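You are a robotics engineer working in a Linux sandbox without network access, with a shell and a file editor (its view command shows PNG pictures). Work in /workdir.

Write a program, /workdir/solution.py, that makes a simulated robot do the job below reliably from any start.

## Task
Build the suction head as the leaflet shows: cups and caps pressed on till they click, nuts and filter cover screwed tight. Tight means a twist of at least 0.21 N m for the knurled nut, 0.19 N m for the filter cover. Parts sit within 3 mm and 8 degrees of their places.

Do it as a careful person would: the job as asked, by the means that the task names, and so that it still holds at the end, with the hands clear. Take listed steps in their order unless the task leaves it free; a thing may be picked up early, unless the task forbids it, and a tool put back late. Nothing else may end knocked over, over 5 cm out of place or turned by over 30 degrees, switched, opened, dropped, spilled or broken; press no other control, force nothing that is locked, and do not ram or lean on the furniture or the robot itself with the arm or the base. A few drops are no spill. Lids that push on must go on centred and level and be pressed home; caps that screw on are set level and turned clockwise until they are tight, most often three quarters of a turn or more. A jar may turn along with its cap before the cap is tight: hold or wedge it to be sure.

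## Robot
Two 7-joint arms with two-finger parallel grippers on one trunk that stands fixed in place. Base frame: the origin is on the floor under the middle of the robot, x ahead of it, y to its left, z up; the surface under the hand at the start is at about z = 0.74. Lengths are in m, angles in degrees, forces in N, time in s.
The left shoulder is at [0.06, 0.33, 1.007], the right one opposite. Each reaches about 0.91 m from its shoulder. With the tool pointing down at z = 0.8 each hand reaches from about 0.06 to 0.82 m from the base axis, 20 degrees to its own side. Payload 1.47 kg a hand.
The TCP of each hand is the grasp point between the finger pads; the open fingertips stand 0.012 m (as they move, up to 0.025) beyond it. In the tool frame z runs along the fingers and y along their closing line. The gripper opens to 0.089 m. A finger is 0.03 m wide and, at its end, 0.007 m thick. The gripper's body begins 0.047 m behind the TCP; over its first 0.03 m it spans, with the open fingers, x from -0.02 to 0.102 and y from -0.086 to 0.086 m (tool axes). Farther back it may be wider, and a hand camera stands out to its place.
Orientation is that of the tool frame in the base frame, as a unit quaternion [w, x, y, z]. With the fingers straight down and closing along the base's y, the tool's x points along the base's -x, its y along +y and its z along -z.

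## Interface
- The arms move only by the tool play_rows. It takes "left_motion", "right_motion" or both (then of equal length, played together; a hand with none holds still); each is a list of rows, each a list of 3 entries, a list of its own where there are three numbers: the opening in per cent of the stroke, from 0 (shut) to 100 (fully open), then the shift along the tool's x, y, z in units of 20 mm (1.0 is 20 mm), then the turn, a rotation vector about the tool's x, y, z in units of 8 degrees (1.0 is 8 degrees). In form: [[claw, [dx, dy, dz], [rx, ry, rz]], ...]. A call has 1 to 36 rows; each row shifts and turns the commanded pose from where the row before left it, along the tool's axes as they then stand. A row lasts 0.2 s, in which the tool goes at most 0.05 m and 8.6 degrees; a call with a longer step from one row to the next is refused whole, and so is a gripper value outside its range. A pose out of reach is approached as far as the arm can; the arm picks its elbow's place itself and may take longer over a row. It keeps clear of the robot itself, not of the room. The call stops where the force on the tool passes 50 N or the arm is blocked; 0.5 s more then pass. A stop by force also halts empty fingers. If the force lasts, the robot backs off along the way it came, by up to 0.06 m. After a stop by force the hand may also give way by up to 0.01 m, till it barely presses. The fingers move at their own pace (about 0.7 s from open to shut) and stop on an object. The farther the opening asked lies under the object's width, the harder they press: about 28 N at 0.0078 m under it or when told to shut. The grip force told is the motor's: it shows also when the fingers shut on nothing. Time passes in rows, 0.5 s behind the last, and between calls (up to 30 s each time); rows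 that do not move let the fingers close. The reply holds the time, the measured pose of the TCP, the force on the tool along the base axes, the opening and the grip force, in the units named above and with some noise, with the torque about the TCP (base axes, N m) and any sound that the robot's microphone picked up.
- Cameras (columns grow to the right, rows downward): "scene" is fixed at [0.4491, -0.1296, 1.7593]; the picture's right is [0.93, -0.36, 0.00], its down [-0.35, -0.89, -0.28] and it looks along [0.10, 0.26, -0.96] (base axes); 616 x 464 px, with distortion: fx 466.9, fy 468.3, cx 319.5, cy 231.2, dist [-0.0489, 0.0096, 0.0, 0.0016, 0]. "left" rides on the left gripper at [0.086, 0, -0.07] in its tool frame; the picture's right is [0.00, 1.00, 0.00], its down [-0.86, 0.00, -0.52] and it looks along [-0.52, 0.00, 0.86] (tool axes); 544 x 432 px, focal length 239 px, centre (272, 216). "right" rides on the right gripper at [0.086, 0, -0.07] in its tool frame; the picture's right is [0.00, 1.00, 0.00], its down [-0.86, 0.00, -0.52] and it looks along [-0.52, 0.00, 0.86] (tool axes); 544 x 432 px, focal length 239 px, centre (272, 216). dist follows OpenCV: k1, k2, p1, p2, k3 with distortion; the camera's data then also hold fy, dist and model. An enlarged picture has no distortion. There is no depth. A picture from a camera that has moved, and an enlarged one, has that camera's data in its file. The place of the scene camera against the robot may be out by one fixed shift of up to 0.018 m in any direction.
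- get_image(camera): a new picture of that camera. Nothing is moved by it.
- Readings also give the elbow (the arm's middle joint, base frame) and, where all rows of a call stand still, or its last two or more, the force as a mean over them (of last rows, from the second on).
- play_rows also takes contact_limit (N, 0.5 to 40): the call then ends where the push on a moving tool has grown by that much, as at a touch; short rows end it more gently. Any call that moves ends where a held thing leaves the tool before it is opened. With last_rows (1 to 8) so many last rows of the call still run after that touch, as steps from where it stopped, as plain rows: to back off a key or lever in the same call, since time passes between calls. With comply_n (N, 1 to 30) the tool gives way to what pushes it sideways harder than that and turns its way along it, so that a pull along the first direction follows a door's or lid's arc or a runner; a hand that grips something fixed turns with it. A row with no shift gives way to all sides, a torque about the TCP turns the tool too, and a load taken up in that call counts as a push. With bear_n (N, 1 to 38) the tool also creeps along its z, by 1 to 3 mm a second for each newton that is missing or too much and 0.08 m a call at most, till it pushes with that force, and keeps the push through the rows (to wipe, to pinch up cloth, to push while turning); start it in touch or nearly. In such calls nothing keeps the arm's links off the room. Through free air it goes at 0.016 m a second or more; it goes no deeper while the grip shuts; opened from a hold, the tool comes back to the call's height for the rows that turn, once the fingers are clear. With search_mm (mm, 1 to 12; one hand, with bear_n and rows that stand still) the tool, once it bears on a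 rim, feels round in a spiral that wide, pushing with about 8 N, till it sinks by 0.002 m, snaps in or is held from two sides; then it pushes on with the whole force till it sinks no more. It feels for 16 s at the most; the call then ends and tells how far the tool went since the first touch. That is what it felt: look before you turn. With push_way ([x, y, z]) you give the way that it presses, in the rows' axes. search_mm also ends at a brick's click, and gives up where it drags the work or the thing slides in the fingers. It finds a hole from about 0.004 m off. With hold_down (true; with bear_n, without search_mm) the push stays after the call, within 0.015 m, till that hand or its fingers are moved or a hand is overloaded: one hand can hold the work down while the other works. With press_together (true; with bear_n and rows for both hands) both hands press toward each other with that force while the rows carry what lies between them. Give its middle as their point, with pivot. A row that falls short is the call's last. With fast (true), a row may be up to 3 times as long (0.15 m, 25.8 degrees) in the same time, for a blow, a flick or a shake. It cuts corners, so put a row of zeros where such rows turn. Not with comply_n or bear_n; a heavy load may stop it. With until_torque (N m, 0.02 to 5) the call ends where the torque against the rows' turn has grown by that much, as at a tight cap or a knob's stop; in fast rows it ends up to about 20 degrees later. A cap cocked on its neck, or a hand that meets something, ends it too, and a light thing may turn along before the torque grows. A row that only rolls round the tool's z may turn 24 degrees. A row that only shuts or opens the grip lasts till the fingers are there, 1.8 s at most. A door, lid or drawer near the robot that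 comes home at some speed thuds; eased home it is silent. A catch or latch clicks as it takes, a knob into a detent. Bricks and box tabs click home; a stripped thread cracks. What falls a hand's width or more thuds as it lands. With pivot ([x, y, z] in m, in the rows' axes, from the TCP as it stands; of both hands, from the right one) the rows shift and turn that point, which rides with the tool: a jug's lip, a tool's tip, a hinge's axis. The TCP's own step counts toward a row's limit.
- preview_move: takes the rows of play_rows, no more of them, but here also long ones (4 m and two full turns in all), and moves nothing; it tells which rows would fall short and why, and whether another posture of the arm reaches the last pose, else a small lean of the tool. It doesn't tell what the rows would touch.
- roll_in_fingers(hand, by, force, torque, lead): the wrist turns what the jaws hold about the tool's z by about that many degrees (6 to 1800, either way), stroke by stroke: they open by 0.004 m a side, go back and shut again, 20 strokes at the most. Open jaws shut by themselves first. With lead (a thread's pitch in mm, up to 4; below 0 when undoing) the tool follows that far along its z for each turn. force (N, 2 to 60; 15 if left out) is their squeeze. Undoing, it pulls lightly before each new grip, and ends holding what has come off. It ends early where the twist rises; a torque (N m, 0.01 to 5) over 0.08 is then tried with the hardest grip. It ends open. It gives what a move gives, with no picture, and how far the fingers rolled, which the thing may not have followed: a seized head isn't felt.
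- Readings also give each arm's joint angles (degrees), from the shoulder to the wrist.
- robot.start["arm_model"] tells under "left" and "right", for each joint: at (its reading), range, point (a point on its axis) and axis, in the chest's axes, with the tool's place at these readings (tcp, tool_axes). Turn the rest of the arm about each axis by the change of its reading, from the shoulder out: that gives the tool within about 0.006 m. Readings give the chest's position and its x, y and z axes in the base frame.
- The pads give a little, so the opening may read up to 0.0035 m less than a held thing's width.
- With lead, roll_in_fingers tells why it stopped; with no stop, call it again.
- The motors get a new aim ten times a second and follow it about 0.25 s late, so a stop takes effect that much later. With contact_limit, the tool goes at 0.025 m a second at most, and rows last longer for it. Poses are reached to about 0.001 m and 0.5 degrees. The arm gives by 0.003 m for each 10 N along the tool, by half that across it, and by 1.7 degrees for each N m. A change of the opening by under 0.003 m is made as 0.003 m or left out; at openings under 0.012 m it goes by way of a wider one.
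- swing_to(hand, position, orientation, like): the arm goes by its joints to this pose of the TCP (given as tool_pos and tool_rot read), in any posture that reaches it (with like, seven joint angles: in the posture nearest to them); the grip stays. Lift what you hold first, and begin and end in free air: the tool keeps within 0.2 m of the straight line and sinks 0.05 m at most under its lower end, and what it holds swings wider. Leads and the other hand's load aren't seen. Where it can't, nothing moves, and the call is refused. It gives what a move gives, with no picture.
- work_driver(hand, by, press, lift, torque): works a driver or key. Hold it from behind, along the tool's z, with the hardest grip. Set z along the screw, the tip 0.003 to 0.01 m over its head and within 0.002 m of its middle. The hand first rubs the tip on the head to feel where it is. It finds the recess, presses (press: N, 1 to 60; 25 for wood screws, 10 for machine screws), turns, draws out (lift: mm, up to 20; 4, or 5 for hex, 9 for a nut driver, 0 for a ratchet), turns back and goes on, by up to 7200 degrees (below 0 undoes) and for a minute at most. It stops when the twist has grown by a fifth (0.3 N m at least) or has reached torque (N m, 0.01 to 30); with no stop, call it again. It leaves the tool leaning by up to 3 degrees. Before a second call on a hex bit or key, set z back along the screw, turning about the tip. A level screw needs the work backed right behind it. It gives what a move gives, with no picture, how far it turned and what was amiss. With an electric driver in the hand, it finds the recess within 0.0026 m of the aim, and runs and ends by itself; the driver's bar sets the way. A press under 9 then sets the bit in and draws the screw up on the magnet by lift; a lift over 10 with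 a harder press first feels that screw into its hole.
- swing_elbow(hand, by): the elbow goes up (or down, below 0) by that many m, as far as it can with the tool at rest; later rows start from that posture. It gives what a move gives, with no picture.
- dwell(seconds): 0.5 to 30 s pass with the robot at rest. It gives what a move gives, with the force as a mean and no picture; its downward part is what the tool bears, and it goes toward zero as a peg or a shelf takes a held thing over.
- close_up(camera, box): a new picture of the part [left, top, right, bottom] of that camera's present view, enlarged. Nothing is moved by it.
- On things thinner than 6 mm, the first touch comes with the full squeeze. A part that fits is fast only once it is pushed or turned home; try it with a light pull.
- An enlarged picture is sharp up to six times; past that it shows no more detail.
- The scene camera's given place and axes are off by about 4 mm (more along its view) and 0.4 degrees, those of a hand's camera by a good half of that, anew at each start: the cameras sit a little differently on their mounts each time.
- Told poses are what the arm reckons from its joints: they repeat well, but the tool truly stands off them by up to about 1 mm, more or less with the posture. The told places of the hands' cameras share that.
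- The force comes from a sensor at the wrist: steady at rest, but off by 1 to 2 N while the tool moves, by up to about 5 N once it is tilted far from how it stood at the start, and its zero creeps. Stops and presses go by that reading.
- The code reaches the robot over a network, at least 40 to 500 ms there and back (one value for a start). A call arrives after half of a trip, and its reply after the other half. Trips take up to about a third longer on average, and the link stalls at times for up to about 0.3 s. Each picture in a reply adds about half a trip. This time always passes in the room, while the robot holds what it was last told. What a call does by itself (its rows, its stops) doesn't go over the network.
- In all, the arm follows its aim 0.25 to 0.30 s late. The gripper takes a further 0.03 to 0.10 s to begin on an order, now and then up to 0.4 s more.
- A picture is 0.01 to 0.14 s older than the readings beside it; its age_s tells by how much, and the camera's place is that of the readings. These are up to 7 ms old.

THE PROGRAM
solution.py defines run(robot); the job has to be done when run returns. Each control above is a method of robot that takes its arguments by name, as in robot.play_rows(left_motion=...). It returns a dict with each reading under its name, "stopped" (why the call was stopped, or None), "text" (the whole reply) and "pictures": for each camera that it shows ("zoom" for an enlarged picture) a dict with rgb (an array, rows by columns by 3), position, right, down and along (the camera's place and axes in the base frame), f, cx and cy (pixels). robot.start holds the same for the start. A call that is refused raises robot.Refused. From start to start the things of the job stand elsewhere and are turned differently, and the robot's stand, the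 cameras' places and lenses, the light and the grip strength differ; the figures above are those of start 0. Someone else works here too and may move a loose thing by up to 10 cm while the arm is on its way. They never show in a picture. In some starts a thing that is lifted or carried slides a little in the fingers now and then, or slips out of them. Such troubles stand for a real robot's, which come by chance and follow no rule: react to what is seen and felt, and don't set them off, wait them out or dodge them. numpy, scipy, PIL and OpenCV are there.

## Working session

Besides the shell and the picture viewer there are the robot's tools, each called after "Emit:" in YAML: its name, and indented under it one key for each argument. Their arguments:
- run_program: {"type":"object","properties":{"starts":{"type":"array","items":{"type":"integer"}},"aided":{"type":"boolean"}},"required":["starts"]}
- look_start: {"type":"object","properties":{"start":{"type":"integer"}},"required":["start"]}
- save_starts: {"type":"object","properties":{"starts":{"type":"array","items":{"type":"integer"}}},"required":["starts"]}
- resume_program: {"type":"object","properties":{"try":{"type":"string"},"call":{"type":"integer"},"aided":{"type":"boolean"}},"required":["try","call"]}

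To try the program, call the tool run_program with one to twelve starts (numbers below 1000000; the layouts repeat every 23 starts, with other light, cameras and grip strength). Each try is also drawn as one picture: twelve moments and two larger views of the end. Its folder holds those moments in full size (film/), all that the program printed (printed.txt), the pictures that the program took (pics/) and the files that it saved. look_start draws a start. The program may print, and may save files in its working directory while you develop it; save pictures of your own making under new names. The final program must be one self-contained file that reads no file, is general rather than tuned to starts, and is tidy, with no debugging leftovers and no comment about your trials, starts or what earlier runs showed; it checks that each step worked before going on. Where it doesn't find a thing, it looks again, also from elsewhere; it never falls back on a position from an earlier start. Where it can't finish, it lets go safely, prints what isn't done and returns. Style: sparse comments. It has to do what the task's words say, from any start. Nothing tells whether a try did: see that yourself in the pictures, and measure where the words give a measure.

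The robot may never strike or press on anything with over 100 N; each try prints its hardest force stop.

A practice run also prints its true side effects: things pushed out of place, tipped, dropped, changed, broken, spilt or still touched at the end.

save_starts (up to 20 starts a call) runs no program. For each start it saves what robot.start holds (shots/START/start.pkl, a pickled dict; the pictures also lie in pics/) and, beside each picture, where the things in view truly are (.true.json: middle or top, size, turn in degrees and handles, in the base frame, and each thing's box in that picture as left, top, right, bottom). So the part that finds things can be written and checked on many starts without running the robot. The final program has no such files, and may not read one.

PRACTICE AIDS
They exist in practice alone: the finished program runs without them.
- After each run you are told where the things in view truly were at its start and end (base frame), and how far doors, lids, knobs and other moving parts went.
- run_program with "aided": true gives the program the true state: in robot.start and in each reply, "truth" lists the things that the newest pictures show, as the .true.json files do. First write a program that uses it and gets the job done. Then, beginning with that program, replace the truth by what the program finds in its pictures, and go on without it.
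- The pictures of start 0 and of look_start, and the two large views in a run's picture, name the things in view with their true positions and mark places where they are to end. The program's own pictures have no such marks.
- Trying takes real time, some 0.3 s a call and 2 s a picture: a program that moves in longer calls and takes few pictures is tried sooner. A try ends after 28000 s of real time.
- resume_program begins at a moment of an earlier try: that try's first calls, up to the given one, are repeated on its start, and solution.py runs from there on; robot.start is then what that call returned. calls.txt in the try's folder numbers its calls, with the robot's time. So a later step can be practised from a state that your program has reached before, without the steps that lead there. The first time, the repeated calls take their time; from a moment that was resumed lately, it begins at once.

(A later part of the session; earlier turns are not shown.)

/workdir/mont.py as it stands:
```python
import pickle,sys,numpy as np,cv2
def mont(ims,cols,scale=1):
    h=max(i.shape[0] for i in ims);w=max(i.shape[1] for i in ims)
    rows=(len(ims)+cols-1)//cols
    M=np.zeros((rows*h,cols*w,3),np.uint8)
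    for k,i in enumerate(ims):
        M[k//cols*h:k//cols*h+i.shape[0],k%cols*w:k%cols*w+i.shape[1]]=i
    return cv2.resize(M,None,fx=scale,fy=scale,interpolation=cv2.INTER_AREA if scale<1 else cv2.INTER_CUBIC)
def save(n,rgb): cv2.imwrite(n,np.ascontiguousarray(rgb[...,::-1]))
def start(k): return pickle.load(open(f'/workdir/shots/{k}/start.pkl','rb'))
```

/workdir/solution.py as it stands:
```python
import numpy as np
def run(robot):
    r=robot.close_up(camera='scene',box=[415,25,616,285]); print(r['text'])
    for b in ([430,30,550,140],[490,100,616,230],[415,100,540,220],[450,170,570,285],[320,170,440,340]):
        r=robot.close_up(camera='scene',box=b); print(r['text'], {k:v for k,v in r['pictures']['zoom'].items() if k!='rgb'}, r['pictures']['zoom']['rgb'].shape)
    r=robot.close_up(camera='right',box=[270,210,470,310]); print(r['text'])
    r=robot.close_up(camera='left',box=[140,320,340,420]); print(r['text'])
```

View /workdir/view/t0.png

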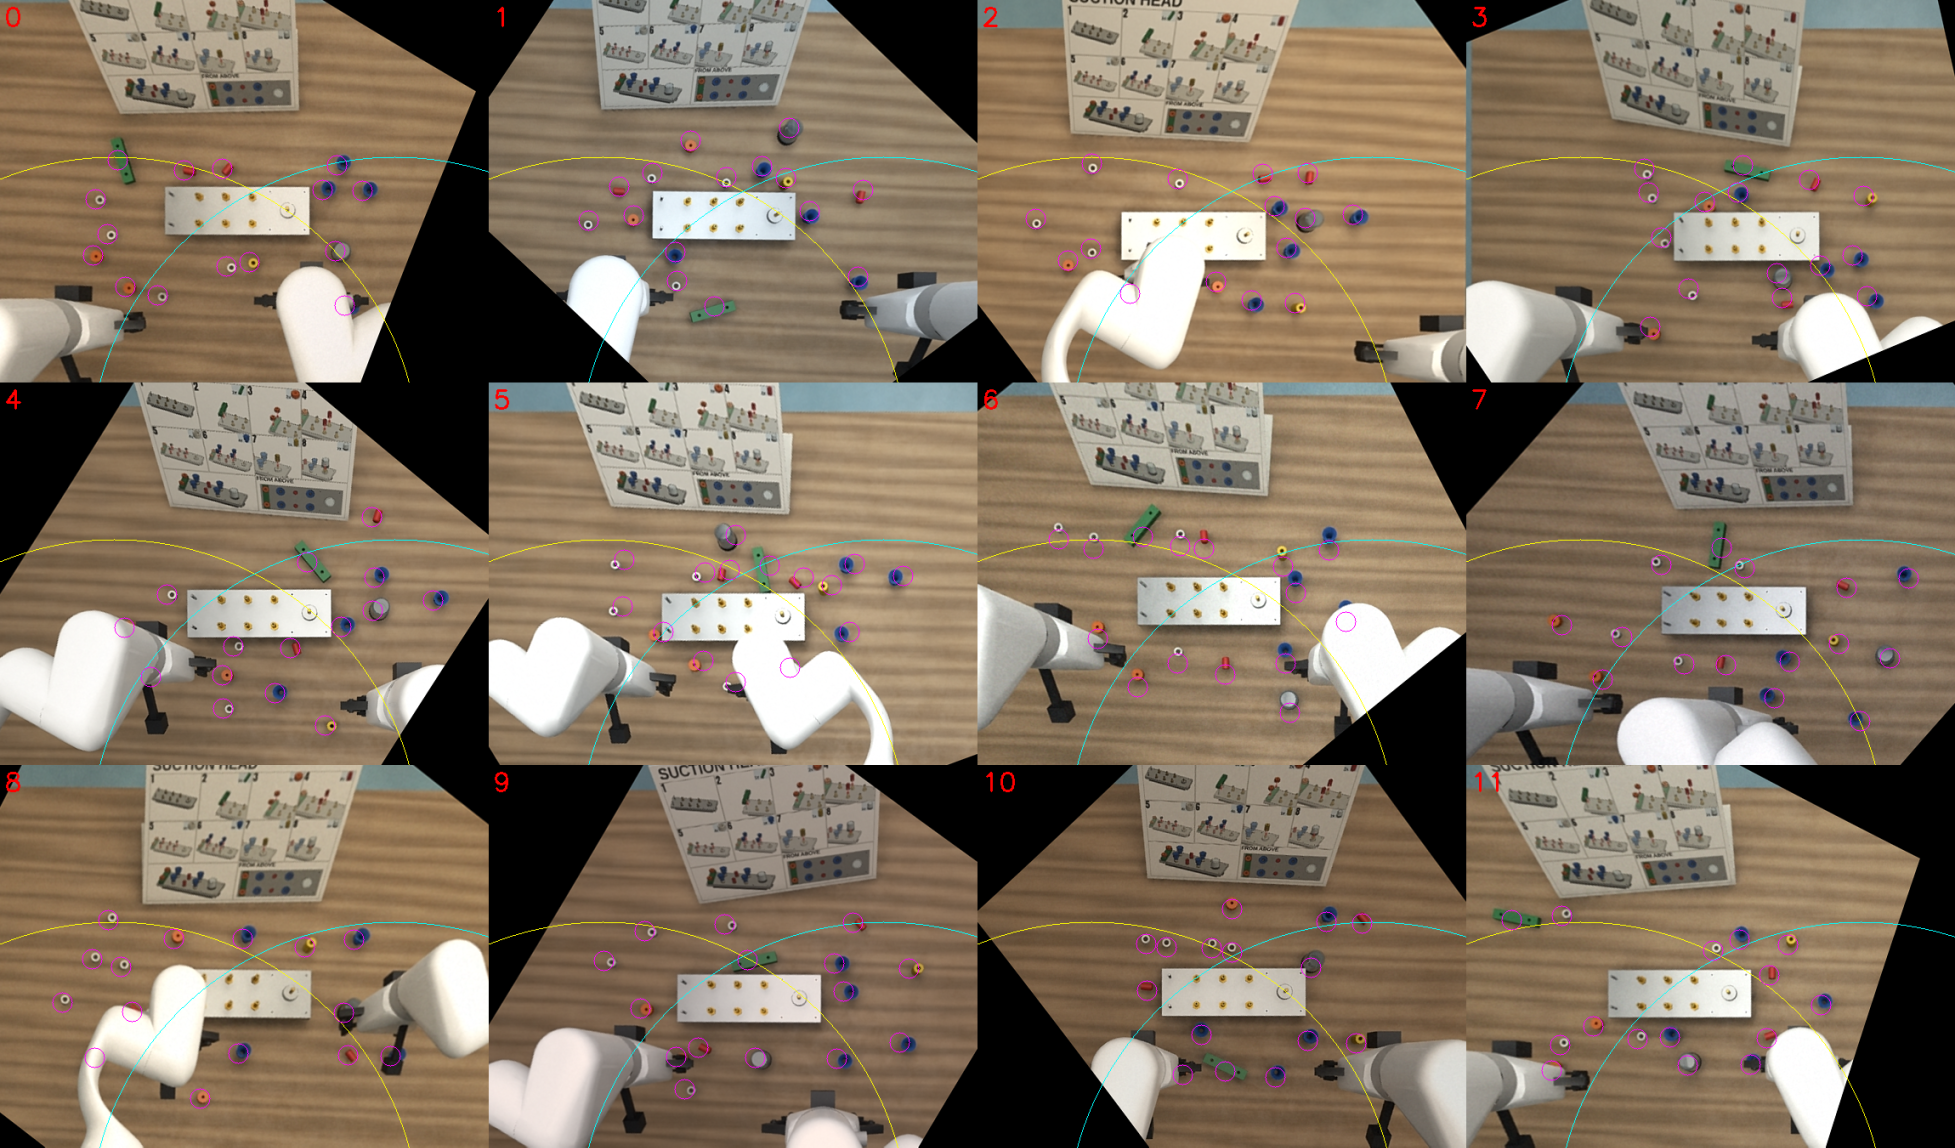

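View /workdir/view/t1.png

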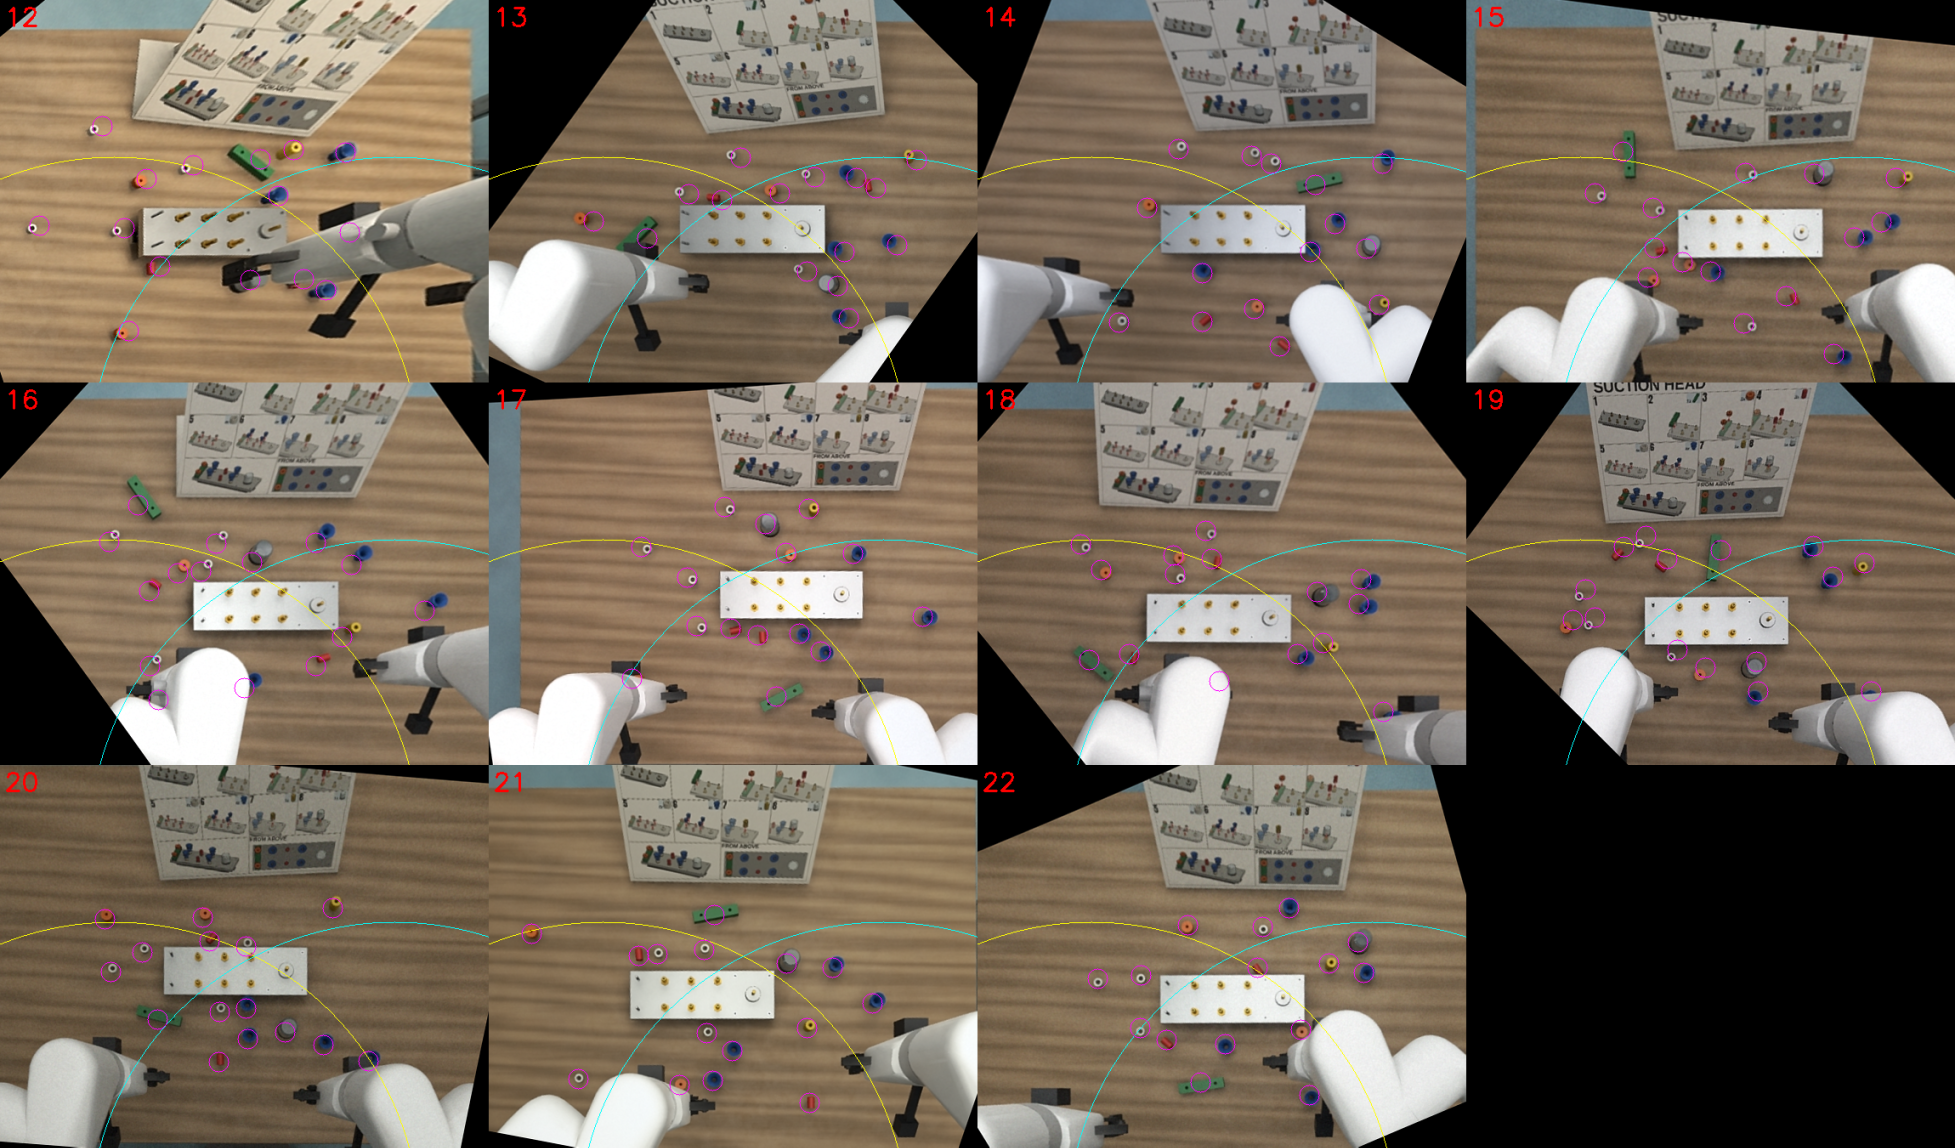

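```bash
cd /workdir; cat > lib0.py <<'E'
import time, pickle
import numpy as np, cv2
from scipy.spatial.transform import Rotation as Rot
np.set_printoptions(precision=4, suppress=True, linewidth=160)
def qR(q): return Rot.from_quat([q[1],q[2],q[3],q[0]]).as_matrix()
def Rq(R):
    x,y,z,w=Rot.from_matrix(R).as_quat(); return [w,x,y,z]
def Rz(a): return Rot.from_euler('z',a,degrees=True).as_matrix()
def Ry(a): return Rot.from_euler('y',a,degrees=True).as_matrix()
def Rx(a): return Rot.from_euler('x',a,degrees=True).as_matrix()
DOWN=np.diag([-1.,1,-1])
def ori(yaw,lean=0): return Rz(yaw)@DOWN@Ry(lean)
class Bot:
    def __init__(s,robot):
        s.r=robot; s.last=robot.start; s.claw={'left':100,'right':100}; s.log=[]
    def pose(s,h): return np.array(s.last[h+'_tool_pos']),qR(s.last[h+'_tool_rot'])
    def rows(s,h,p,R,step=0.04,ast=8,claw=None):
        p0,R0=s.pose(h); p=np.array(p,float); R=R0 if R is None else R
        w=Rot.from_matrix(R0.T@R).as_rotvec()
        n=max(1,int(np.ceil(max(np.linalg.norm(p-p0)/step,np.degrees(np.linalg.norm(w))/ast))))
        if claw is not None: s.claw[h]=claw
        out=[]
        for i in range(n):
            Ri=R0@Rot.from_rotvec(w*i/n).as_matrix()
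            out.append([float(s.claw[h]),(Ri.T@(p-p0)/n/.02).tolist(),(np.degrees(w)/n/8).tolist()])
        return out
    def play(s,h,rows,**k):
        t=time.time()
        for i in range(0,len(rows),36):
            r=s.r.play_rows(**{h+'_motion':rows[i:i+36]},**k); s.last=r
            if r['stopped']: print('STOP',r['stopped']); break
        return r
    def go(s,h,p,R=None,step=.04,claw=None,**k):
        r=s.play(h,s.rows(h,p,R,step=step,claw=claw),**k)
        p1,R1=s.pose(h)
        print('go',h,np.array(p),'err',(p1-p)*1000,'' if R is None else np.degrees(Rot.from_matrix(R1@R.T).as_rotvec()),'t',r['time_s'],'F',r[h+'_ft_force'],'gap',r[h+'_finger_gap'],r[h+'_joint angles'])
        return r
    def grip(s,h,c):
        s.claw[h]=c; return s.play(h,[[c,[0,0,0],[0,0,0]]])
    def zoom(s,cam,u,v,k=6):
        w,hh=544/k,432/k
        return s.r.close_up(camera=cam,box=[u-w/2,v-hh/2,u+w/2,v+hh/2])['pictures']['zoom']
def proj(pic,P):
    P=np.asarray(P,float);d=P-pic['position']
    x=d@pic['right']/(d@pic['along']);y=d@pic['down']/(d@pic['along'])
    return np.stack([pic['cx']+pic['f']*x,pic['cy']+pic.get('fy',pic['f'])*y],-1)
def handcam(p,R):
    return dict(position=p+R@[.086,0,-.0707],right=R@[0,1,0],down=R@[-.855,0,-.518],along=R@[-.518,0,.855],f=238.8,cx=272,cy=216)
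E
cat > e1.py <<'E'
def run(robot):
    b=Bot(robot); pics={}
    def see(name,h,P,k=4):
        u,v=proj(handcam(*b.pose(h)),P); t=time.time(); pics[name]=b.zoom(h,u,v,k); print(name,u,v,time.time()-t)
    t=time.time()
    r=b.go('left',[.6,.12,.93],ori(0)); print(time.time()-t); print(r['text']); print(r.keys(), r['pictures'].keys())
    r=b.go('left',[.6,.12,.93],ori(0))
    r=b.go('left',[.6,.12,.93],ori(0))
    r=robot.get_image(camera='left'); print(r['text'],r.keys()); pics['plate']=r['pictures']['left']
    print(robot.preview_move(left_motion=b.rows('left',[.85,.12,.8],ori(0),step=.1))['text'])
    print(robot.preview_move(left_motion=b.rows('left',[.7,.12,.8],ori(0),step=.1)))
    see('studs','left',[.65,.2,.79]); see('nip','left',[.65,.1,.79]); see('fil','left',[.65,-.05,.79])
    see('cap1','left',[.752,.078,.748],6); see('cap2','left',[.748,.167,.748],6)
    b.go('left',[.45,.30,.82],ori(0))
    see('nut','left',[.474,.305,.748],6);see('ring','left',[.454,.229,.748],6)
    b.go('left',[.45,.30,.9],ori(0))
    b.go('left',[.72,.32,.85],ori(0))
    see('bar','left',[.772,.322,.748],3)
    b.go('left',[.45,.25,1.0],ori(0))
    b.go('right',[.47,-.19,.86],ori(0))
    see('cup','right',[.431,-.212,.757],5);see('cover','right',[.559,-.188,.766],5)
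    b.go('right',[.5,-.0,.86],ori(0))
    see('filter','right',[.532,.014,.757],6); see('boss','right',[.65,-.05,.79],6);see('nip2','right',[.62,.05,.79],6)
    b.go('right',[.45,-.1,1.0],ori(0))
    b.go('right',[.45,-.1,1.05],Rz(90)@DOWN@Ry(-50))
    pics['lg']=robot.get_image(camera='right')['pictures']['right']
    pickle.dump(pics,open('pics.pkl','wb'))
E
cat lib0.py e1.py > solution.py
```

```text
(no output)
```

Emit:
run_program:
  starts: [0]

```text
start 0: the program ran to its end; ended at 27 s after 28 calls; force stops 0; side effects: none; picture: runs/004_start0/film.png
truly, at the start (base frame, m): spacer ring middle [0.68, 0.375, 0.746], turned -156.0 degrees; spacer ring middle [0.522, 0.067, 0.746], turned 0.0 degrees; spacer ring middle [0.598, 0.348, 0.746], turned 52.0 degrees; spacer ring middle [0.454, 0.229, 0.746], turned -74.0 degrees; stop bar middle [0.772, 0.322, 0.748], turned -73.0 degrees; air filter middle [0.532, 0.014, 0.757], turned -126.0 degrees; suction cup middle [0.761, -0.192, 0.757], turned -7.0 degrees; suction cup middle [0.431, -0.212, 0.757], turned -97.0 degrees; suction cup middle [0.7, -0.253, 0.757], turned -95.0 degrees; suction cup middle [0.702, -0.158, 0.757], turned -28.0 degrees; blanking cap middle [0.752, 0.078, 0.748], turned 141.0 degrees; knurled nut middle [0.474, 0.305, 0.748], turned 139.0 degrees; blanking cap middle [0.748, 0.167, 0.748], turned 80.0 degrees; knurled nut middle [0.548, 0.381, 0.748], turned 133.0 degrees; filter cover middle [0.559, -0.188, 0.766], turned -22.0 degrees
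truly, at the end (base frame, m): spacer ring middle [0.68, 0.375, 0.746], turned -156.0 degrees; spacer ring middle [0.522, 0.067, 0.746], turned 0.0 degrees; spacer ring middle [0.598, 0.348, 0.746], turned 52.0 degrees; spacer ring middle [0.454, 0.229, 0.746], turned -74.0 degrees; stop bar middle [0.772, 0.322, 0.748], turned -73.0 degrees; air filter middle [0.532, 0.014, 0.757], turned -126.0 degrees; suction cup middle [0.761, -0.192, 0.757], turned -7.0 degrees; suction cup middle [0.7, -0.253, 0.757], turned -95.0 degrees; suction cup middle [0.702, -0.158, 0.757], turned -28.0 degrees; blanking cap middle [0.752, 0.078, 0.748], turned 141.0 degrees; knurled nut middle [0.474, 0.305, 0.748], turned 139.0 degrees; blanking cap middle [0.748, 0.167, 0.748], turned 80.0 degrees; knurled nut middle [0.548, 0.381, 0.748], turned 133.0 degrees; filter cover middle [0.559, -0.188, 0.766], turned -22.0 degrees
  -0.1146  0.    ] t 4.3 F [-0.2, -0.4, 0.1] gap 0.0888 [155.0, -37.8, -118.5, 91.3, -34.6, 71.8, -137.4]
taken dict_keys(['stopped', 'text', 'taken', 'pictures'])
left hand would fall short: row 2, 3 (row 2: joint 1 at its end (1 is at the shoulder); short by 0.036 m and 0.0 degrees; no clear posture reaches the last pose from here)
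{'stopped': None, 'text': 'every row is in reach', 'every row is in reach': '', 'pictures': {}}
studs 348.59836519640936 221.78682354565606 2.418595314025879
nip 253.32676669341265 221.78682354565606 1.5695936679840088
fil 110.41936893891764 221.78682354565606 1.5071158409118652
cap1 242.74154779162376 266.1827505266575 1.4708502292633057
cap2 305.5431305982642 264.07463474166343 1.4375169277191162
go left [0.45 0.3  0.82] err [-0.5  0.   0.3] [ 0.     -0.1146  0.    ] t 9.1 F [0.0, -0.1, -0.1] gap 0.0888 [94.1, -16.5, -91.0, 143.4, -26.6, 39.3, -155.8]
nut 278.6528912362028 242.95022126775277 1.3668665885925293
ring 171.72122940174575 220.48468177706334 1.4646568298339844
go left [0.45 0.3  0.9 ] err [0.5 1.  0.3] [0.1146 0.2292 0.    ] t 11.0 F [0.1, -0.3, -0.3] gap 0.0888 [74.2, -24.9, -66.5, 137.7, -27.8, 56.4, -153.8]
go left [0.72 0.32 0.85] err [0.4 0.2 0. ] [-0.1146  0.3438  0.    ] t 13.2 F [0.3, -0.1, -0.1] gap 0.0888 [151.8, -55.9, -130.0, 69.1, -41.4, 72.9, -159.8]
bar 274.1850164349456 247.4883187166739 1.2569494247436523
go left [0.45 0.25 1.  ] err [-1.4 -0.3 -2. ] [ 0.     -0.4584  0.1146] t 16.0 F [-0.1, -0.4, -0.2] gap 0.0888 [77.6, -30.1, -55.6, 126.5, -25.8, 73.1, -146.0]
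go right [ 0.47 -0.19  0.86] err [0.4 0.1 0. ] [ 0.      0.1146 -0.1146] t 17.8 F [0.0, -0.1, 0.2] gap 0.0888 [35.7, 2.2, -17.0, 133.6, 1.0, 44.4, -161.9]
cup 241.35919088803539 146.97736329483166 1.4756627082824707
cover 274.1456263665805 282.32703075990923 1.4833648204803467
go right [ 0.5  -0.    0.86] err [ 0.  -0.4  0.2] [-0.1146  0.     -0.1146] t 20.3 F [0.1, -0.4, -0.2] gap 0.0888 [46.1, 22.1, -10.3, 106.6, 4.8, 51.7, -146.3]
filter 288.7006780938113 228.2946949817605 1.3503704071044922
boss 223.66104334686068 342.67702238646086 1.5267868041992188
nip2 325.41079572603314 324.4511581577864 1.5546207427978516
go right [ 0.45 -0.1   1.  ] err [-1.1 -1.1 -1. ] [ 0.1146 -0.1146  0.    ] t 23.1 F [-0.2, -0.2, -0.7] gap 0.0888 [42.8, -4.8, -11.9, 116.9, -1.0, 67.6, -148.7]
go right [ 0.45 -0.1   1.05] err [-1.6  2.  -7.7] [ -6.9725   7.1295 -14.7119] t 26.3 F [-0.4, -0.3, 0.3] gap 0.0888 [132.3, -115.8, -47.1, 130.2, -80.0, 96.1, -175.4]
```

```bash
cd /workdir; head -c 2500 runs/004_start0/printed.txt; ls runs/004_start0; python3 -c "
from mont import *
p=pickle.load(open('runs/004_start0/pics.pkl','rb'))
print({k:(v['rgb'].shape,v['f'],v['cx'],v['cy']) for k,v in p.items()})
save('view/a.png',mont([v['rgb'] for v in p.values()],4,0.9))
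"
```

```text
go left [0.6  0.12 0.93] err [0.  0.9 0.3] [0. 0. 0.] t 2.4 F [0.4, -0.4, -0.2] gap 0.0888 [154.8, -37.7, -118.5, 91.5, -34.5, 71.8, -137.5]
2.3655591011047363
time_s: 2.4
left_tool_pos: [0.6, 0.1209, 0.9303]
left_tool_rot: [0.0, 0.0, 1.0, 0.0]
left_ft_force: [0.4, -0.4, -0.2]
left_torque: [0.06, 0.06, 0.0]
left_finger_gap: 0.0888
left_finger_force: 0.0
left_joint angles: [154.8, -37.7, -118.5, 91.5, -34.5, 71.8, -137.5]
left_elbow: [0.2601, 0.3729, 1.2229]
right_tool_pos: [0.4476, -0.1185, 1.041]
right_tool_rot: [0.0, 0.0, 1.0, 0.0]
right_ft_force: [0.0, -0.1, 0.0]
right_torque: [0.02, 0.01, -0.01]
right_finger_gap: 0.0888
right_finger_force: 0.0
right_joint angles: [41.6, -7.5, -12.1, 112.8, -1.6, 74.5, -150.0]
right_elbow: [0.0771, -0.3299, 1.304]
left joints allow a turn about the tool's z of: [50.0, -320.0]
chest position: [-0.0, -0.0001, 1.0071]
chest axes: [[1.0, -0.0002, 0.0], [0.0002, 1.0, 0.0], [0.0, 0.0, 1.0]]
dict_keys(['stopped', 'text', 'time_s', 'left_tool_pos', 'left_tool_rot', 'left_ft_force', 'left_torque', 'left_finger_gap', 'left_finger_force', 'left_joint angles', 'left_elbow', 'right_tool_pos', 'right_tool_rot', 'right_ft_force', 'right_torque', 'right_finger_gap', 'right_finger_force', 'right_joint angles', 'right_elbow', "left joints allow a turn about the tool's z of", 'chest position', 'chest axes', 'pictures']) dict_keys([])
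go left [0.6  0.12 0.93] err [-0.5 -0.2 -0.8] [ 0.     -0.1146  0.    ] t 3.4 F [0.0, -0.1, -0.1] gap 0.0888 [154.8, -37.7, -118.5, 91.7, -34.6, 71.6, -137.3]
go left [0.6  0.12 0.93] err [ 0.6 -0.4  0.5] [ 0.     -0.1146  0.    ] t 4.3 F [-0.2, -0.4, 0.1] gap 0.0888 [155.0, -37.8, -118.5, 91.3, -34.6, 71.8, -137.4]
taken dict_keys(['stopped', 'text', 'taken', 'pictures'])
left hand would fall short: row 2, 3 (row 2: joint 1 at its end (1 is at the shoulder); short by 0.036 m and 0.0 degrees; no clear posture reaches the last pose from here)
{'stopped': None, 'text': 'every row is in reach', 'every row is in reach': '', 'pictures': {}}
studs 348.59836519640936 221.78682354565606 2.418595314025879
nip 253.32676669341265 221.78682354565606 1.5695936679840088
fil 110.41936893891764 221.78682354565606 1.5071158409118652
cap1 242.74154779162376 266.1827505266575 1.4708502292633057
cap2 305.5431305982642 264.07463474166343 1.4375169277191162
go left [0.45 0.3  0.82] err [-0.5  0.   0.3] [ 0.     -0.1146  0.    ] t 9.1 F [0.0, -0.1, -0.1] gap 0.0888 [94.1, -16.5, -91.0, 143.4, -26.6, 39.3, -155.8]
nut 278.6528912362calls.txt
film
film.png
pics
pics.pkl
printed.txt
solution.py
{'plate': ((432, 544, 3), 238.8, 272.0, 216.0), 'studs': ((432, 544, 3), 955.4, -34.4, 192.8), 'nip': ((432, 544, 3), 955.4, 346.8, 192.8), 'fil': ((432, 544, 3), 955.4, 918.4, 192.8), 'cap1': ((432, 544, 3), 1432.6, 447.4, -85.1), 'cap2': ((432, 544, 3), 1432.6, 70.8, -72.5), 'nut': ((432, 544, 3), 1432.6, 232.1, 54.1), 'ring': ((432, 544, 3), 1432.6, 873.3, 189.0), 'bar': ((432, 544, 3), 716.3, 265.4, 121.5), 'cup': ((432, 544, 3), 1194.2, 425.0, 561.0), 'cover': ((432, 544, 3), 1194.2, 261.5, -115.5), 'filter': ((432, 544, 3), 1433.1, 171.8, 142.2), 'boss': ((432, 544, 3), 1432.6, 562.0, -543.9), 'nip2':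 ((432, 544, 3), 1433.1, -48.4, -435.0), 'lg': ((432, 544, 3), 238.8, 272.0, 216.0)}
```

View /workdir/view/a.png

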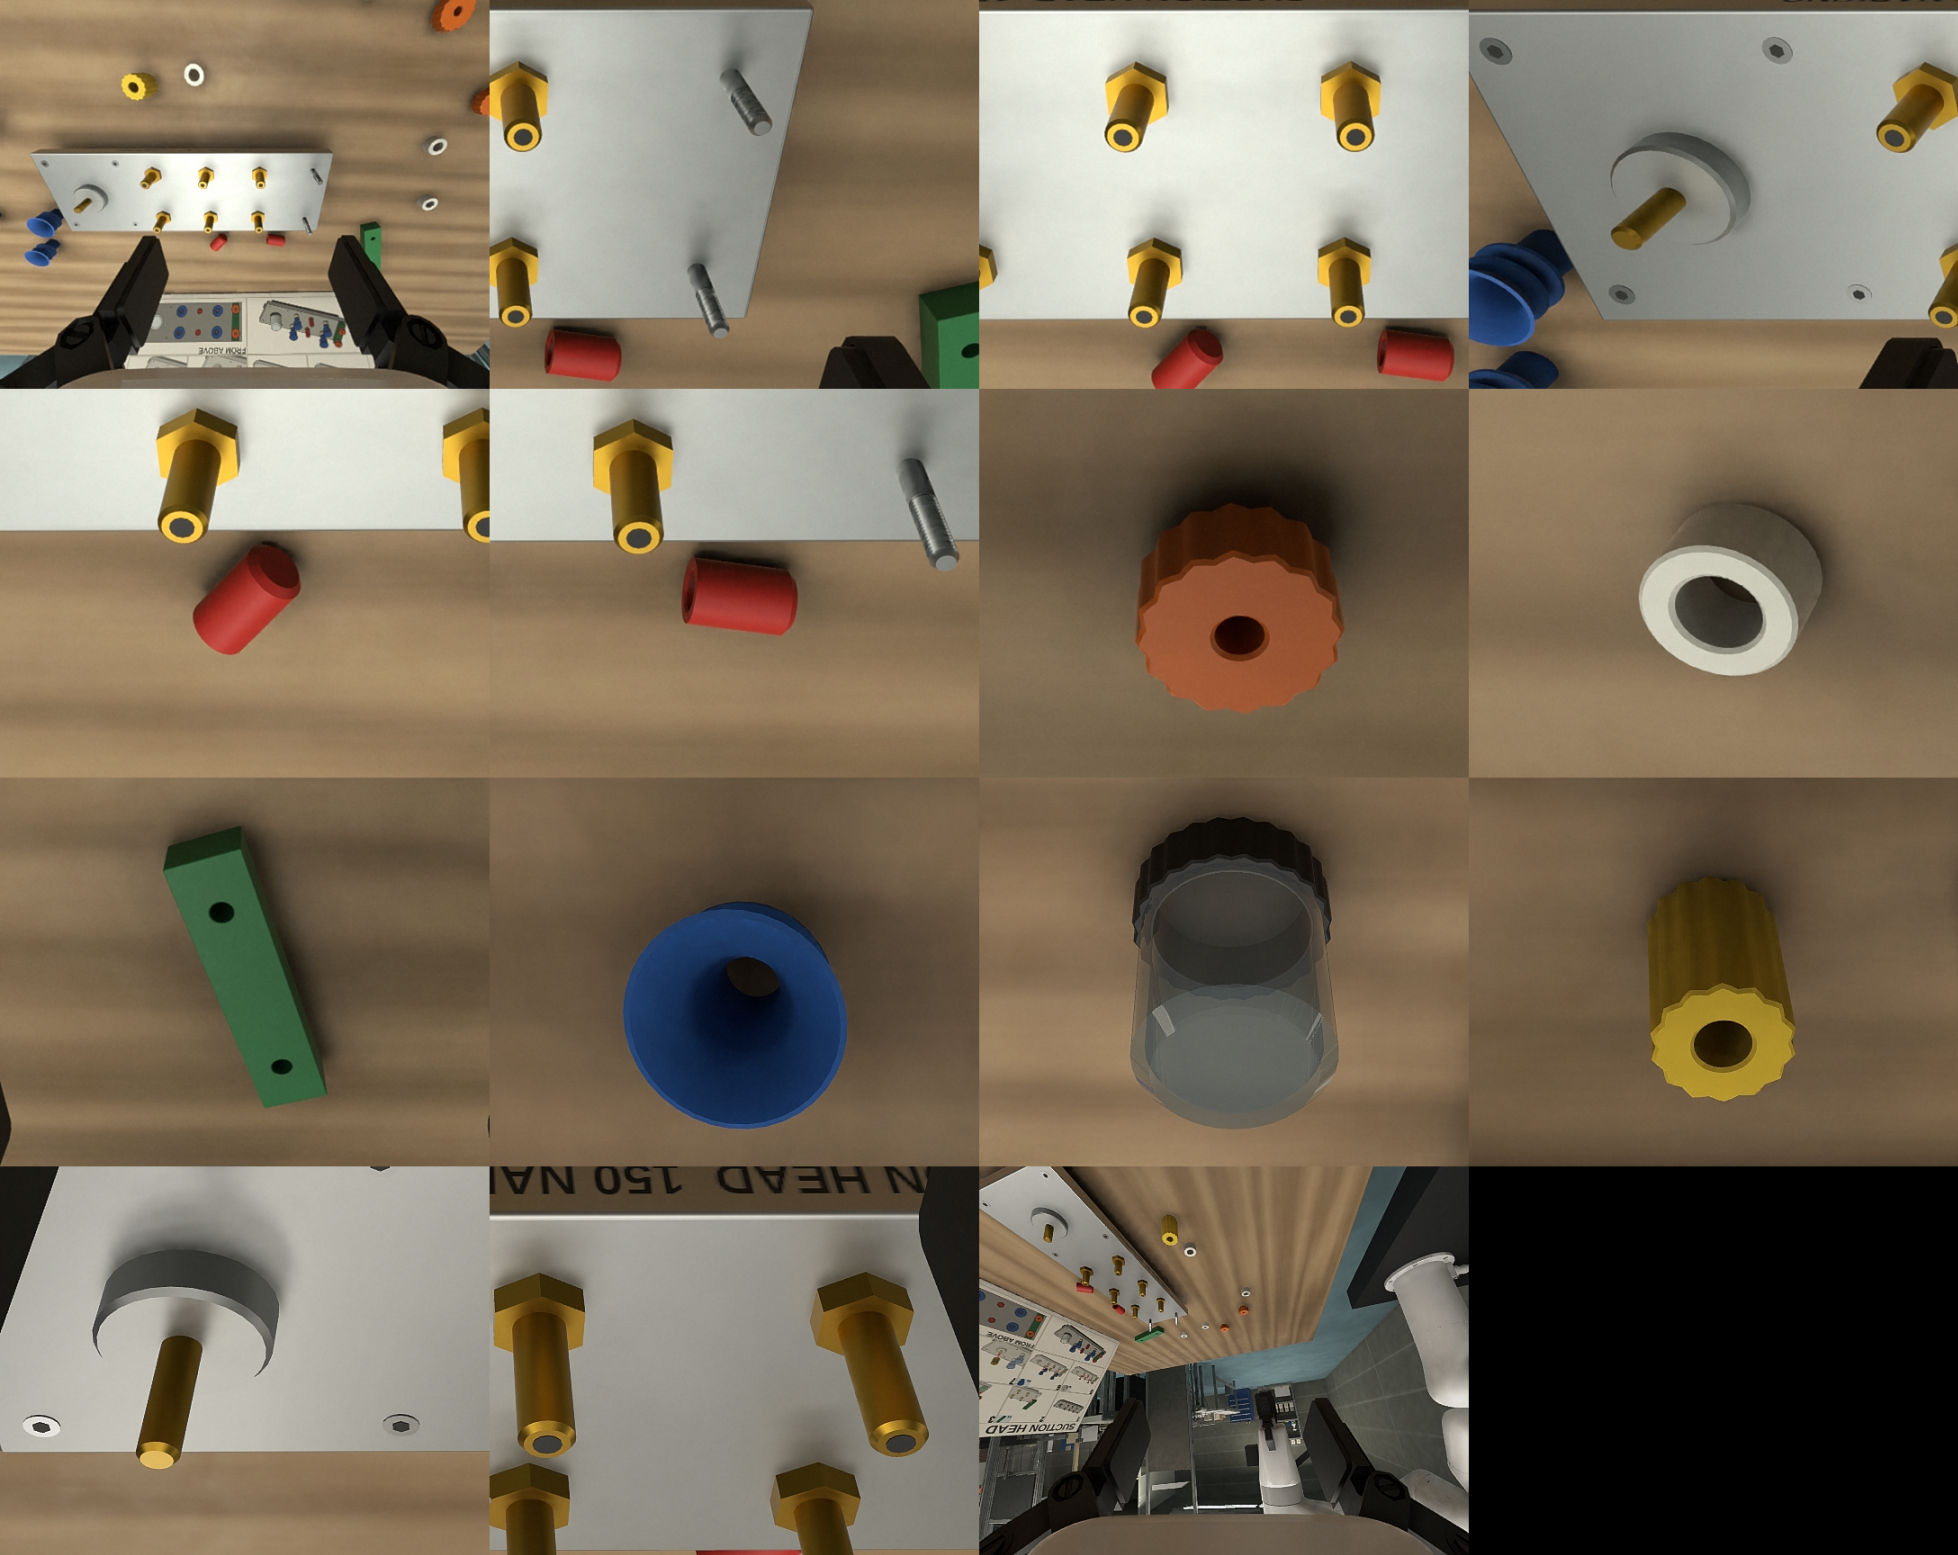

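```bash
cd /workdir; cat >> lib0.py <<'E'
def rot(axis,a):
    x,y,z=axis; K=np.array([[0,-z,y],[z,0,-x],[-y,x,0]])
    return np.eye(3)+np.sin(a)*K+(1-np.cos(a))*K@K
class Kin:
    def __init__(s,start,h):
        m=start['arm_model'][h]; C=np.array(start['chest axes']).T; c=np.array(start['chest position'])
        s.at=np.array(m['at']); s.rng=np.array(m['range']); s.pt=np.array(m['point'])@C.T+c
        s.ax=np.array(m['axis'])@C.T; s.ax/=np.linalg.norm(s.ax,axis=1)[:,None]
        s.tcp=C@m['tcp']+c; s.R=Rot.from_matrix(C@np.array(m['tool_axes']).T).as_matrix()
    def fk(s,q):
        R=np.eye(3);t=np.zeros(3);pts=[];axs=[]
        for i in range(7):
            pts.append(R@s.pt[i]+t);axs.append(R@s.ax[i])
            Q=rot(s.ax[i],np.radians(q[i]-s.at[i])); t=t+R@(s.pt[i]-Q@s.pt[i]); R=R@Q
        return R@s.tcp+t,R@s.R,np.array(pts),np.array(axs)
    def ik(s,p,R,q,fix=2):
        q=np.array(q,float); free=[i for i in range(7) if i!=fix]
        for it in range(60):
            p1,R1,pts,axs=s.fk(q)
            e=np.r_[p-p1,.3*Rot.from_matrix(R@R1.T).as_rotvec()]
            if np.linalg.norm(e)<1e-4: q[6]=(q[6]+180)%360-180; return q
            J=np.vstack([np.cross(axs,p1-pts).T,.3*axs.T])[:,free]
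            d=np.degrees(J.T@np.linalg.solve(J@J.T+1e-4*np.eye(6),e)); q[free]+=d*min(1,25/np.abs(d).max())
        return None
E
python3 -c "
from lib0 import *
from mont import start
for k in range(0,40,3):
    s=start(k);print(k,s['left_joint angles'],s['right_joint angles'],s['chest position'],s['chest axes'][0])
for k in (0,1,5):
  for h in ('left','right'):
    K=Kin(start(k),h); p,R,pts,axs=K.fk(np.zeros(7)); print(h,p,R.ravel()); 
    if k==0: print(np.c_[pts,axs])
K=Kin(start(0),'left')
print(K.fk([154.8, -37.7, -118.5, 91.5, -34.5, 71.8, -137.5])[:2])
print(K.fk([151.8, -55.9, -130.0, 69.1, -41.4, 72.9, -159.8])[:2])
print(K.ik(np.array([.6,.12,.93]),ori(0),[20,20,0,100,0,60,-150]))
"
```

```text
0 [84.3, -35.9, -48.4, 120.2, -26.2, 85.9, -136.0] [41.6, -7.5, -12.1, 112.8, -1.6, 74.5, -150.0] [-0.0, -0.0001, 1.0071] [1.0, -0.0002, 0.0]
3 [60.7, -25.4, -22.2, 116.8, -9.4, 87.1, -139.0] [61.6, -31.1, -23.6, 120.1, -11.9, 88.8, -138.6] [-0.0002, -0.0, 1.007] [1.0, 0.0, 0.0]
6 [39.0, -16.9, -14.4, 117.8, -4.2, 78.6, -154.0] [77.1, -37.1, -44.7, 123.9, -25.2, 84.9, -138.6] [0.0, 0.0001, 1.0071] [1.0, -0.0002, 0.0]
9 [52.1, -8.5, -22.2, 115.2, -3.3, 72.7, -149.0] [63.6, -30.8, -25.0, 120.2, -12.5, 88.2, -137.7] [0.0001, -0.0, 1.0069] [1.0, 0.0, 0.0]
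12 [-66.7, -38.4, 41.9, 115.0, 24.6, 95.0, 150.5] [36.1, -9.6, 3.8, 113.3, 0.6, 76.2, -140.4] [-0.0001, 0.0001, 1.0069] [1.0, -0.0002, 0.0]
15 [39.3, -17.4, -3.5, 113.6, -1.1, 83.9, -143.9] [75.8, -40.1, -42.7, 123.0, -26.0, 88.9, -138.9] [0.0001, 0.0001, 1.007] [1.0, -0.0002, 0.0]
18 [38.6, -18.0, -14.6, 118.6, -4.5, 78.9, -154.4] [59.7, -23.7, -21.4, 118.5, -8.5, 83.9, -139.1] [0.0001, 0.0, 1.007] [1.0, -0.0002, 0.0]
21 [61.2, -29.0, -23.3, 119.7, -11.0, 87.4, -138.8] [81.4, -29.3, -46.1, 114.6, -20.7, 86.9, -139.6] [-0.0002, -0.0001, 1.007] [1.0, -0.0002, 0.0]
24 [35.0, -11.1, -22.8, 119.3, -4.6, 71.1, -166.0] [30.5, -5.6, -0.7, 113.8, -0.1, 71.7, -150.2] [0.0002, -0.0001, 1.007] [1.0, -0.0002, 0.0]
27 [39.8, -11.9, -1.1, 107.7, -0.1, 84.2, -141.3] [78.0, -36.2, -42.6, 115.8, -23.6, 92.2, -139.5] [0.0001, -0.0001, 1.007] [1.0, -0.0002, 0.0]
30 [28.9, -1.6, 3.6, 109.3, 0.1, 72.3, -147.4] [-61.1, -21.2, 48.3, 113.3, 15.8, 81.5, 162.8] [-0.0, -0.0001, 1.0071] [1.0, 0.0, 0.0]
33 [61.3, -25.0, -22.8, 119.5, -9.4, 84.0, -138.7] [75.8, -39.3, -44.2, 126.0, -26.3, 85.0, -138.6] [-0.0001, 0.0, 1.0069] [1.0, -0.0002, 0.0]
36 [37.2, -5.7, 5.1, 102.4, 0.5, 83.2, -137.9] [-70.0, -29.2, 45.2, 127.6, 21.3, 74.9, 145.8] [0.0001, -0.0001, 1.007] [1.0, -0.0002, 0.0]
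39 [62.5, -18.8, -40.5, 110.0, -12.1, 84.7, -155.3] [59.8, -25.8, -21.5, 115.8, -9.2, 88.4, -139.5] [0.0, 0.0001, 1.0071] [1.0, 0.0, 0.0]
left [-0.041   0.3299  1.8894] [-1.     -0.0002  0.      0.0002 -1.      0.      0.      0.      1.    ]
[[ 0.0601  0.3299  1.0071  0.      0.     -1.    ]
 [ 0.0601  0.3299  1.0071  0.0002  1.      0.    ]
 [ 0.0601  0.3299  1.3001 -0.      0.     -1.    ]
 [ 0.1125  0.3298  1.3001  0.0002  1.      0.    ]
 [ 0.035   0.3299  1.6426 -0.      0.     -1.    ]
 [ 0.035   0.3299  1.6426  0.0002  1.     -0.    ]
 [-0.041   0.3299  1.7396 -0.     -0.     -1.    ]]
right [-0.041  -0.3301  1.8894] [-1.     -0.0001 -0.0001  0.0001 -1.      0.     -0.0001  0.      1.    ]
[[ 0.0599 -0.3301  1.0071  0.      0.      1.    ]
 [ 0.0599 -0.3301  1.0071  0.0001  1.      0.    ]
 [ 0.06   -0.3301  1.3001 -0.     -0.      1.    ]
 [ 0.1125 -0.3301  1.3001  0.0001  1.      0.    ]
 [ 0.035  -0.3301  1.6426 -0.0001 -0.      1.    ]
 [ 0.035  -0.3301  1.6426  0.0001  1.     -0.0001]
 [-0.041  -0.3301  1.7396 -0.0001  0.      1.    ]]
left [-0.0409  0.3301  1.8892] [-1.     -0.0002 -0.0001  0.0002 -1.      0.     -0.0001  0.      1.    ]
right [-0.041  -0.3299  1.8892] [-1.     -0.0002 -0.0001  0.0002 -1.      0.0001 -0.0001  0.0001  1.    ]
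left [-0.0409  0.33    1.8893] [-1.     -0.0001  0.0002  0.0001 -1.     -0.      0.0002 -0.      1.    ]
right [-0.0411 -0.3302  1.8893] [-1.      0.     -0.     -0.     -1.     -0.0001 -0.     -0.0001  1.    ]
(array([0.6004, 0.1209, 0.9306]), array([[-1.    , -0.0006,  0.0005],
       [-0.0006,  1.    ,  0.0006],
       [-0.0005,  0.0006, -1.    ]]))
(array([0.7205, 0.3195, 0.8499]), array([[-1.    ,  0.0016, -0.0045],
       [ 0.0016,  1.    , -0.0025],
       [ 0.0045, -0.0025, -1.    ]]))
[  21.2289   22.6776    0.       93.3197    0.0037   63.9998 -158.7612]
```

```bash
cd /workdir; cat >> lib0.py <<'E'
def swing(b,h,p,R,q3=0):
    K=Kin(b.r.start,h); p=np.array(p,float); sg=-1 if h=='left' else 1
    az=np.degrees(np.arctan2(p[1]-(.33 if h=='left' else -.33),p[0]-.06))*sg
    q=None
    for q7 in (0,120,-120):
        q=K.ik(p,R,[az,20,q3,90,0,70,q7])
        if q is not None: break
    t=time.time(); t0=b.last['time_s']
    try: r=b.r.swing_to(hand=h,position=p.tolist(),orientation=[float(x) for x in Rq(R)],like=None if q is None else q.tolist())
    except b.r.Refused as e: print('REFUSED',e,q); return
    b.last=r; p1,R1=b.pose(h)
    print('swing',h,p,'err',(p1-p)*1000,np.degrees(Rot.from_matrix(R1@R.T).as_rotvec()),'dt %.1f real %.1f'%(r['time_s']-t0,time.time()-t),np.round(q,0) if q is not None else None,r[h+'_joint angles'],r['stopped'])
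    return r
E
cat > e2.py <<'E'
def run(robot):
    b=Bot(robot); pics={}
    def see(name,h,P,k=4):
        u,v=proj(handcam(*b.pose(h)),P); pics[name]=b.zoom(h,u,v,k); pics[name]['tool']=b.pose(h); pics[name]['q']=b.last[h+'_joint angles']
    def still(h,n=1):
        b.last=robot.dwell(seconds=.5); print('   dwell',b.last[h+'_tool_pos'],b.last[h+'_tool_rot'])
    h='left'
    r=swing(b,h,[.62,.1,.9],ori(0)); print(r['text'][-300:]); still(h);still(h)
    for i in range(3):
        r=b.play(h,[[100,[0,0,0],[0,0,0]]]); print('zero',r[h+'_tool_pos'],r[h+'_tool_rot'])
    still(h)
    for i in range(6):
        r=b.play(h,[[100,[0.015,0,0],[0,0,0]]]); print('x.3',r[h+'_tool_pos'],r[h+'_tool_rot'])
    for i in range(4):
        r=b.play(h,[[100,[0,0,1*(-1)**i],[0,0,0]]]); print('z20',r[h+'_tool_pos'],r[h+'_tool_rot']); still(h)
    for yaw in (0,60,120,180,240):
        swing(b,h,[.62,.1,.88],ori(yaw)); still(h)
        see('L%d'%yaw,h,[.645,.08,.79],2)
    swing(b,h,[.62,.18,.86],ori(0)); see('studs0',h,[.645,.2,.79],3)
    swing(b,h,[.62,.18,.86],ori(90)); see('studs90',h,[.645,.2,.79],3)
    swing(b,h,[.62,.18,.86],ori(180)); see('studs180',h,[.645,.2,.79],3)
    b.go(h,[.45,.3,.95]); b.go(h,[.72,.2,.85]); b.go(h,[.4,.4,1.0])
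    h='right'
    for yaw in (0,270,180,90):
        swing(b,h,[.62,-.04,.88],ori(yaw)); still(h)
        see('R%d'%yaw,h,[.645,-.0,.79],2)
    swing(b,h,[.5,-.2,.95],ori(0))
    swing(b,h,[.6,-.3,.84],ori(0,35)); see('cupside',h,[.7,-.253,.757],5); see('plateside',h,[.6,-.1,.76],2)
    swing(b,h,[.5,-.2,.95],ori(0))
    swing(b,h,[.5,-.02,.845],ori(0,30)); see('plateside2',h,[.6,.03,.77],2)
    swing(b,h,[.45,-.1,1.0],ori(0))
    swing(b,'left',[.45,.2,.95],ori(0)); 
    swing(b,h,[.45,-.05,1.05],Rz(90)@DOWN@Ry(-90)@Rz(180))
    see('grip_side',h,[.45,.2,1.05],1.3)
    swing(b,'left',[.45,.2,.95],ori(90)); b.grip('left',35)
    see('grip_front',h,[.45,.2,1.05],1.3)
    see('grip_front2',h,[.45,.2,.97],3)
    pickle.dump(pics,open('pics.pkl','wb'))
E
cat lib0.py e2.py > solution.py; python3 -c "
from lib0 import *
print(ori(0,30)[:,2], Rz(90)@DOWN@Ry(-90)@Rz(180))"
```

```text
[-0.5    0.    -0.866] [[-0.  1.  0.]
 [ 0. -0.  1.]
 [ 1.  0. -0.]]
```

```bash
cd /workdir; sed -i 's/ori(0,35)/ori(0,-35)/; s/ori(0,30)/ori(0,-30)/' e2.py; cat lib0.py e2.py > solution.py
```

```text
(no output)
```

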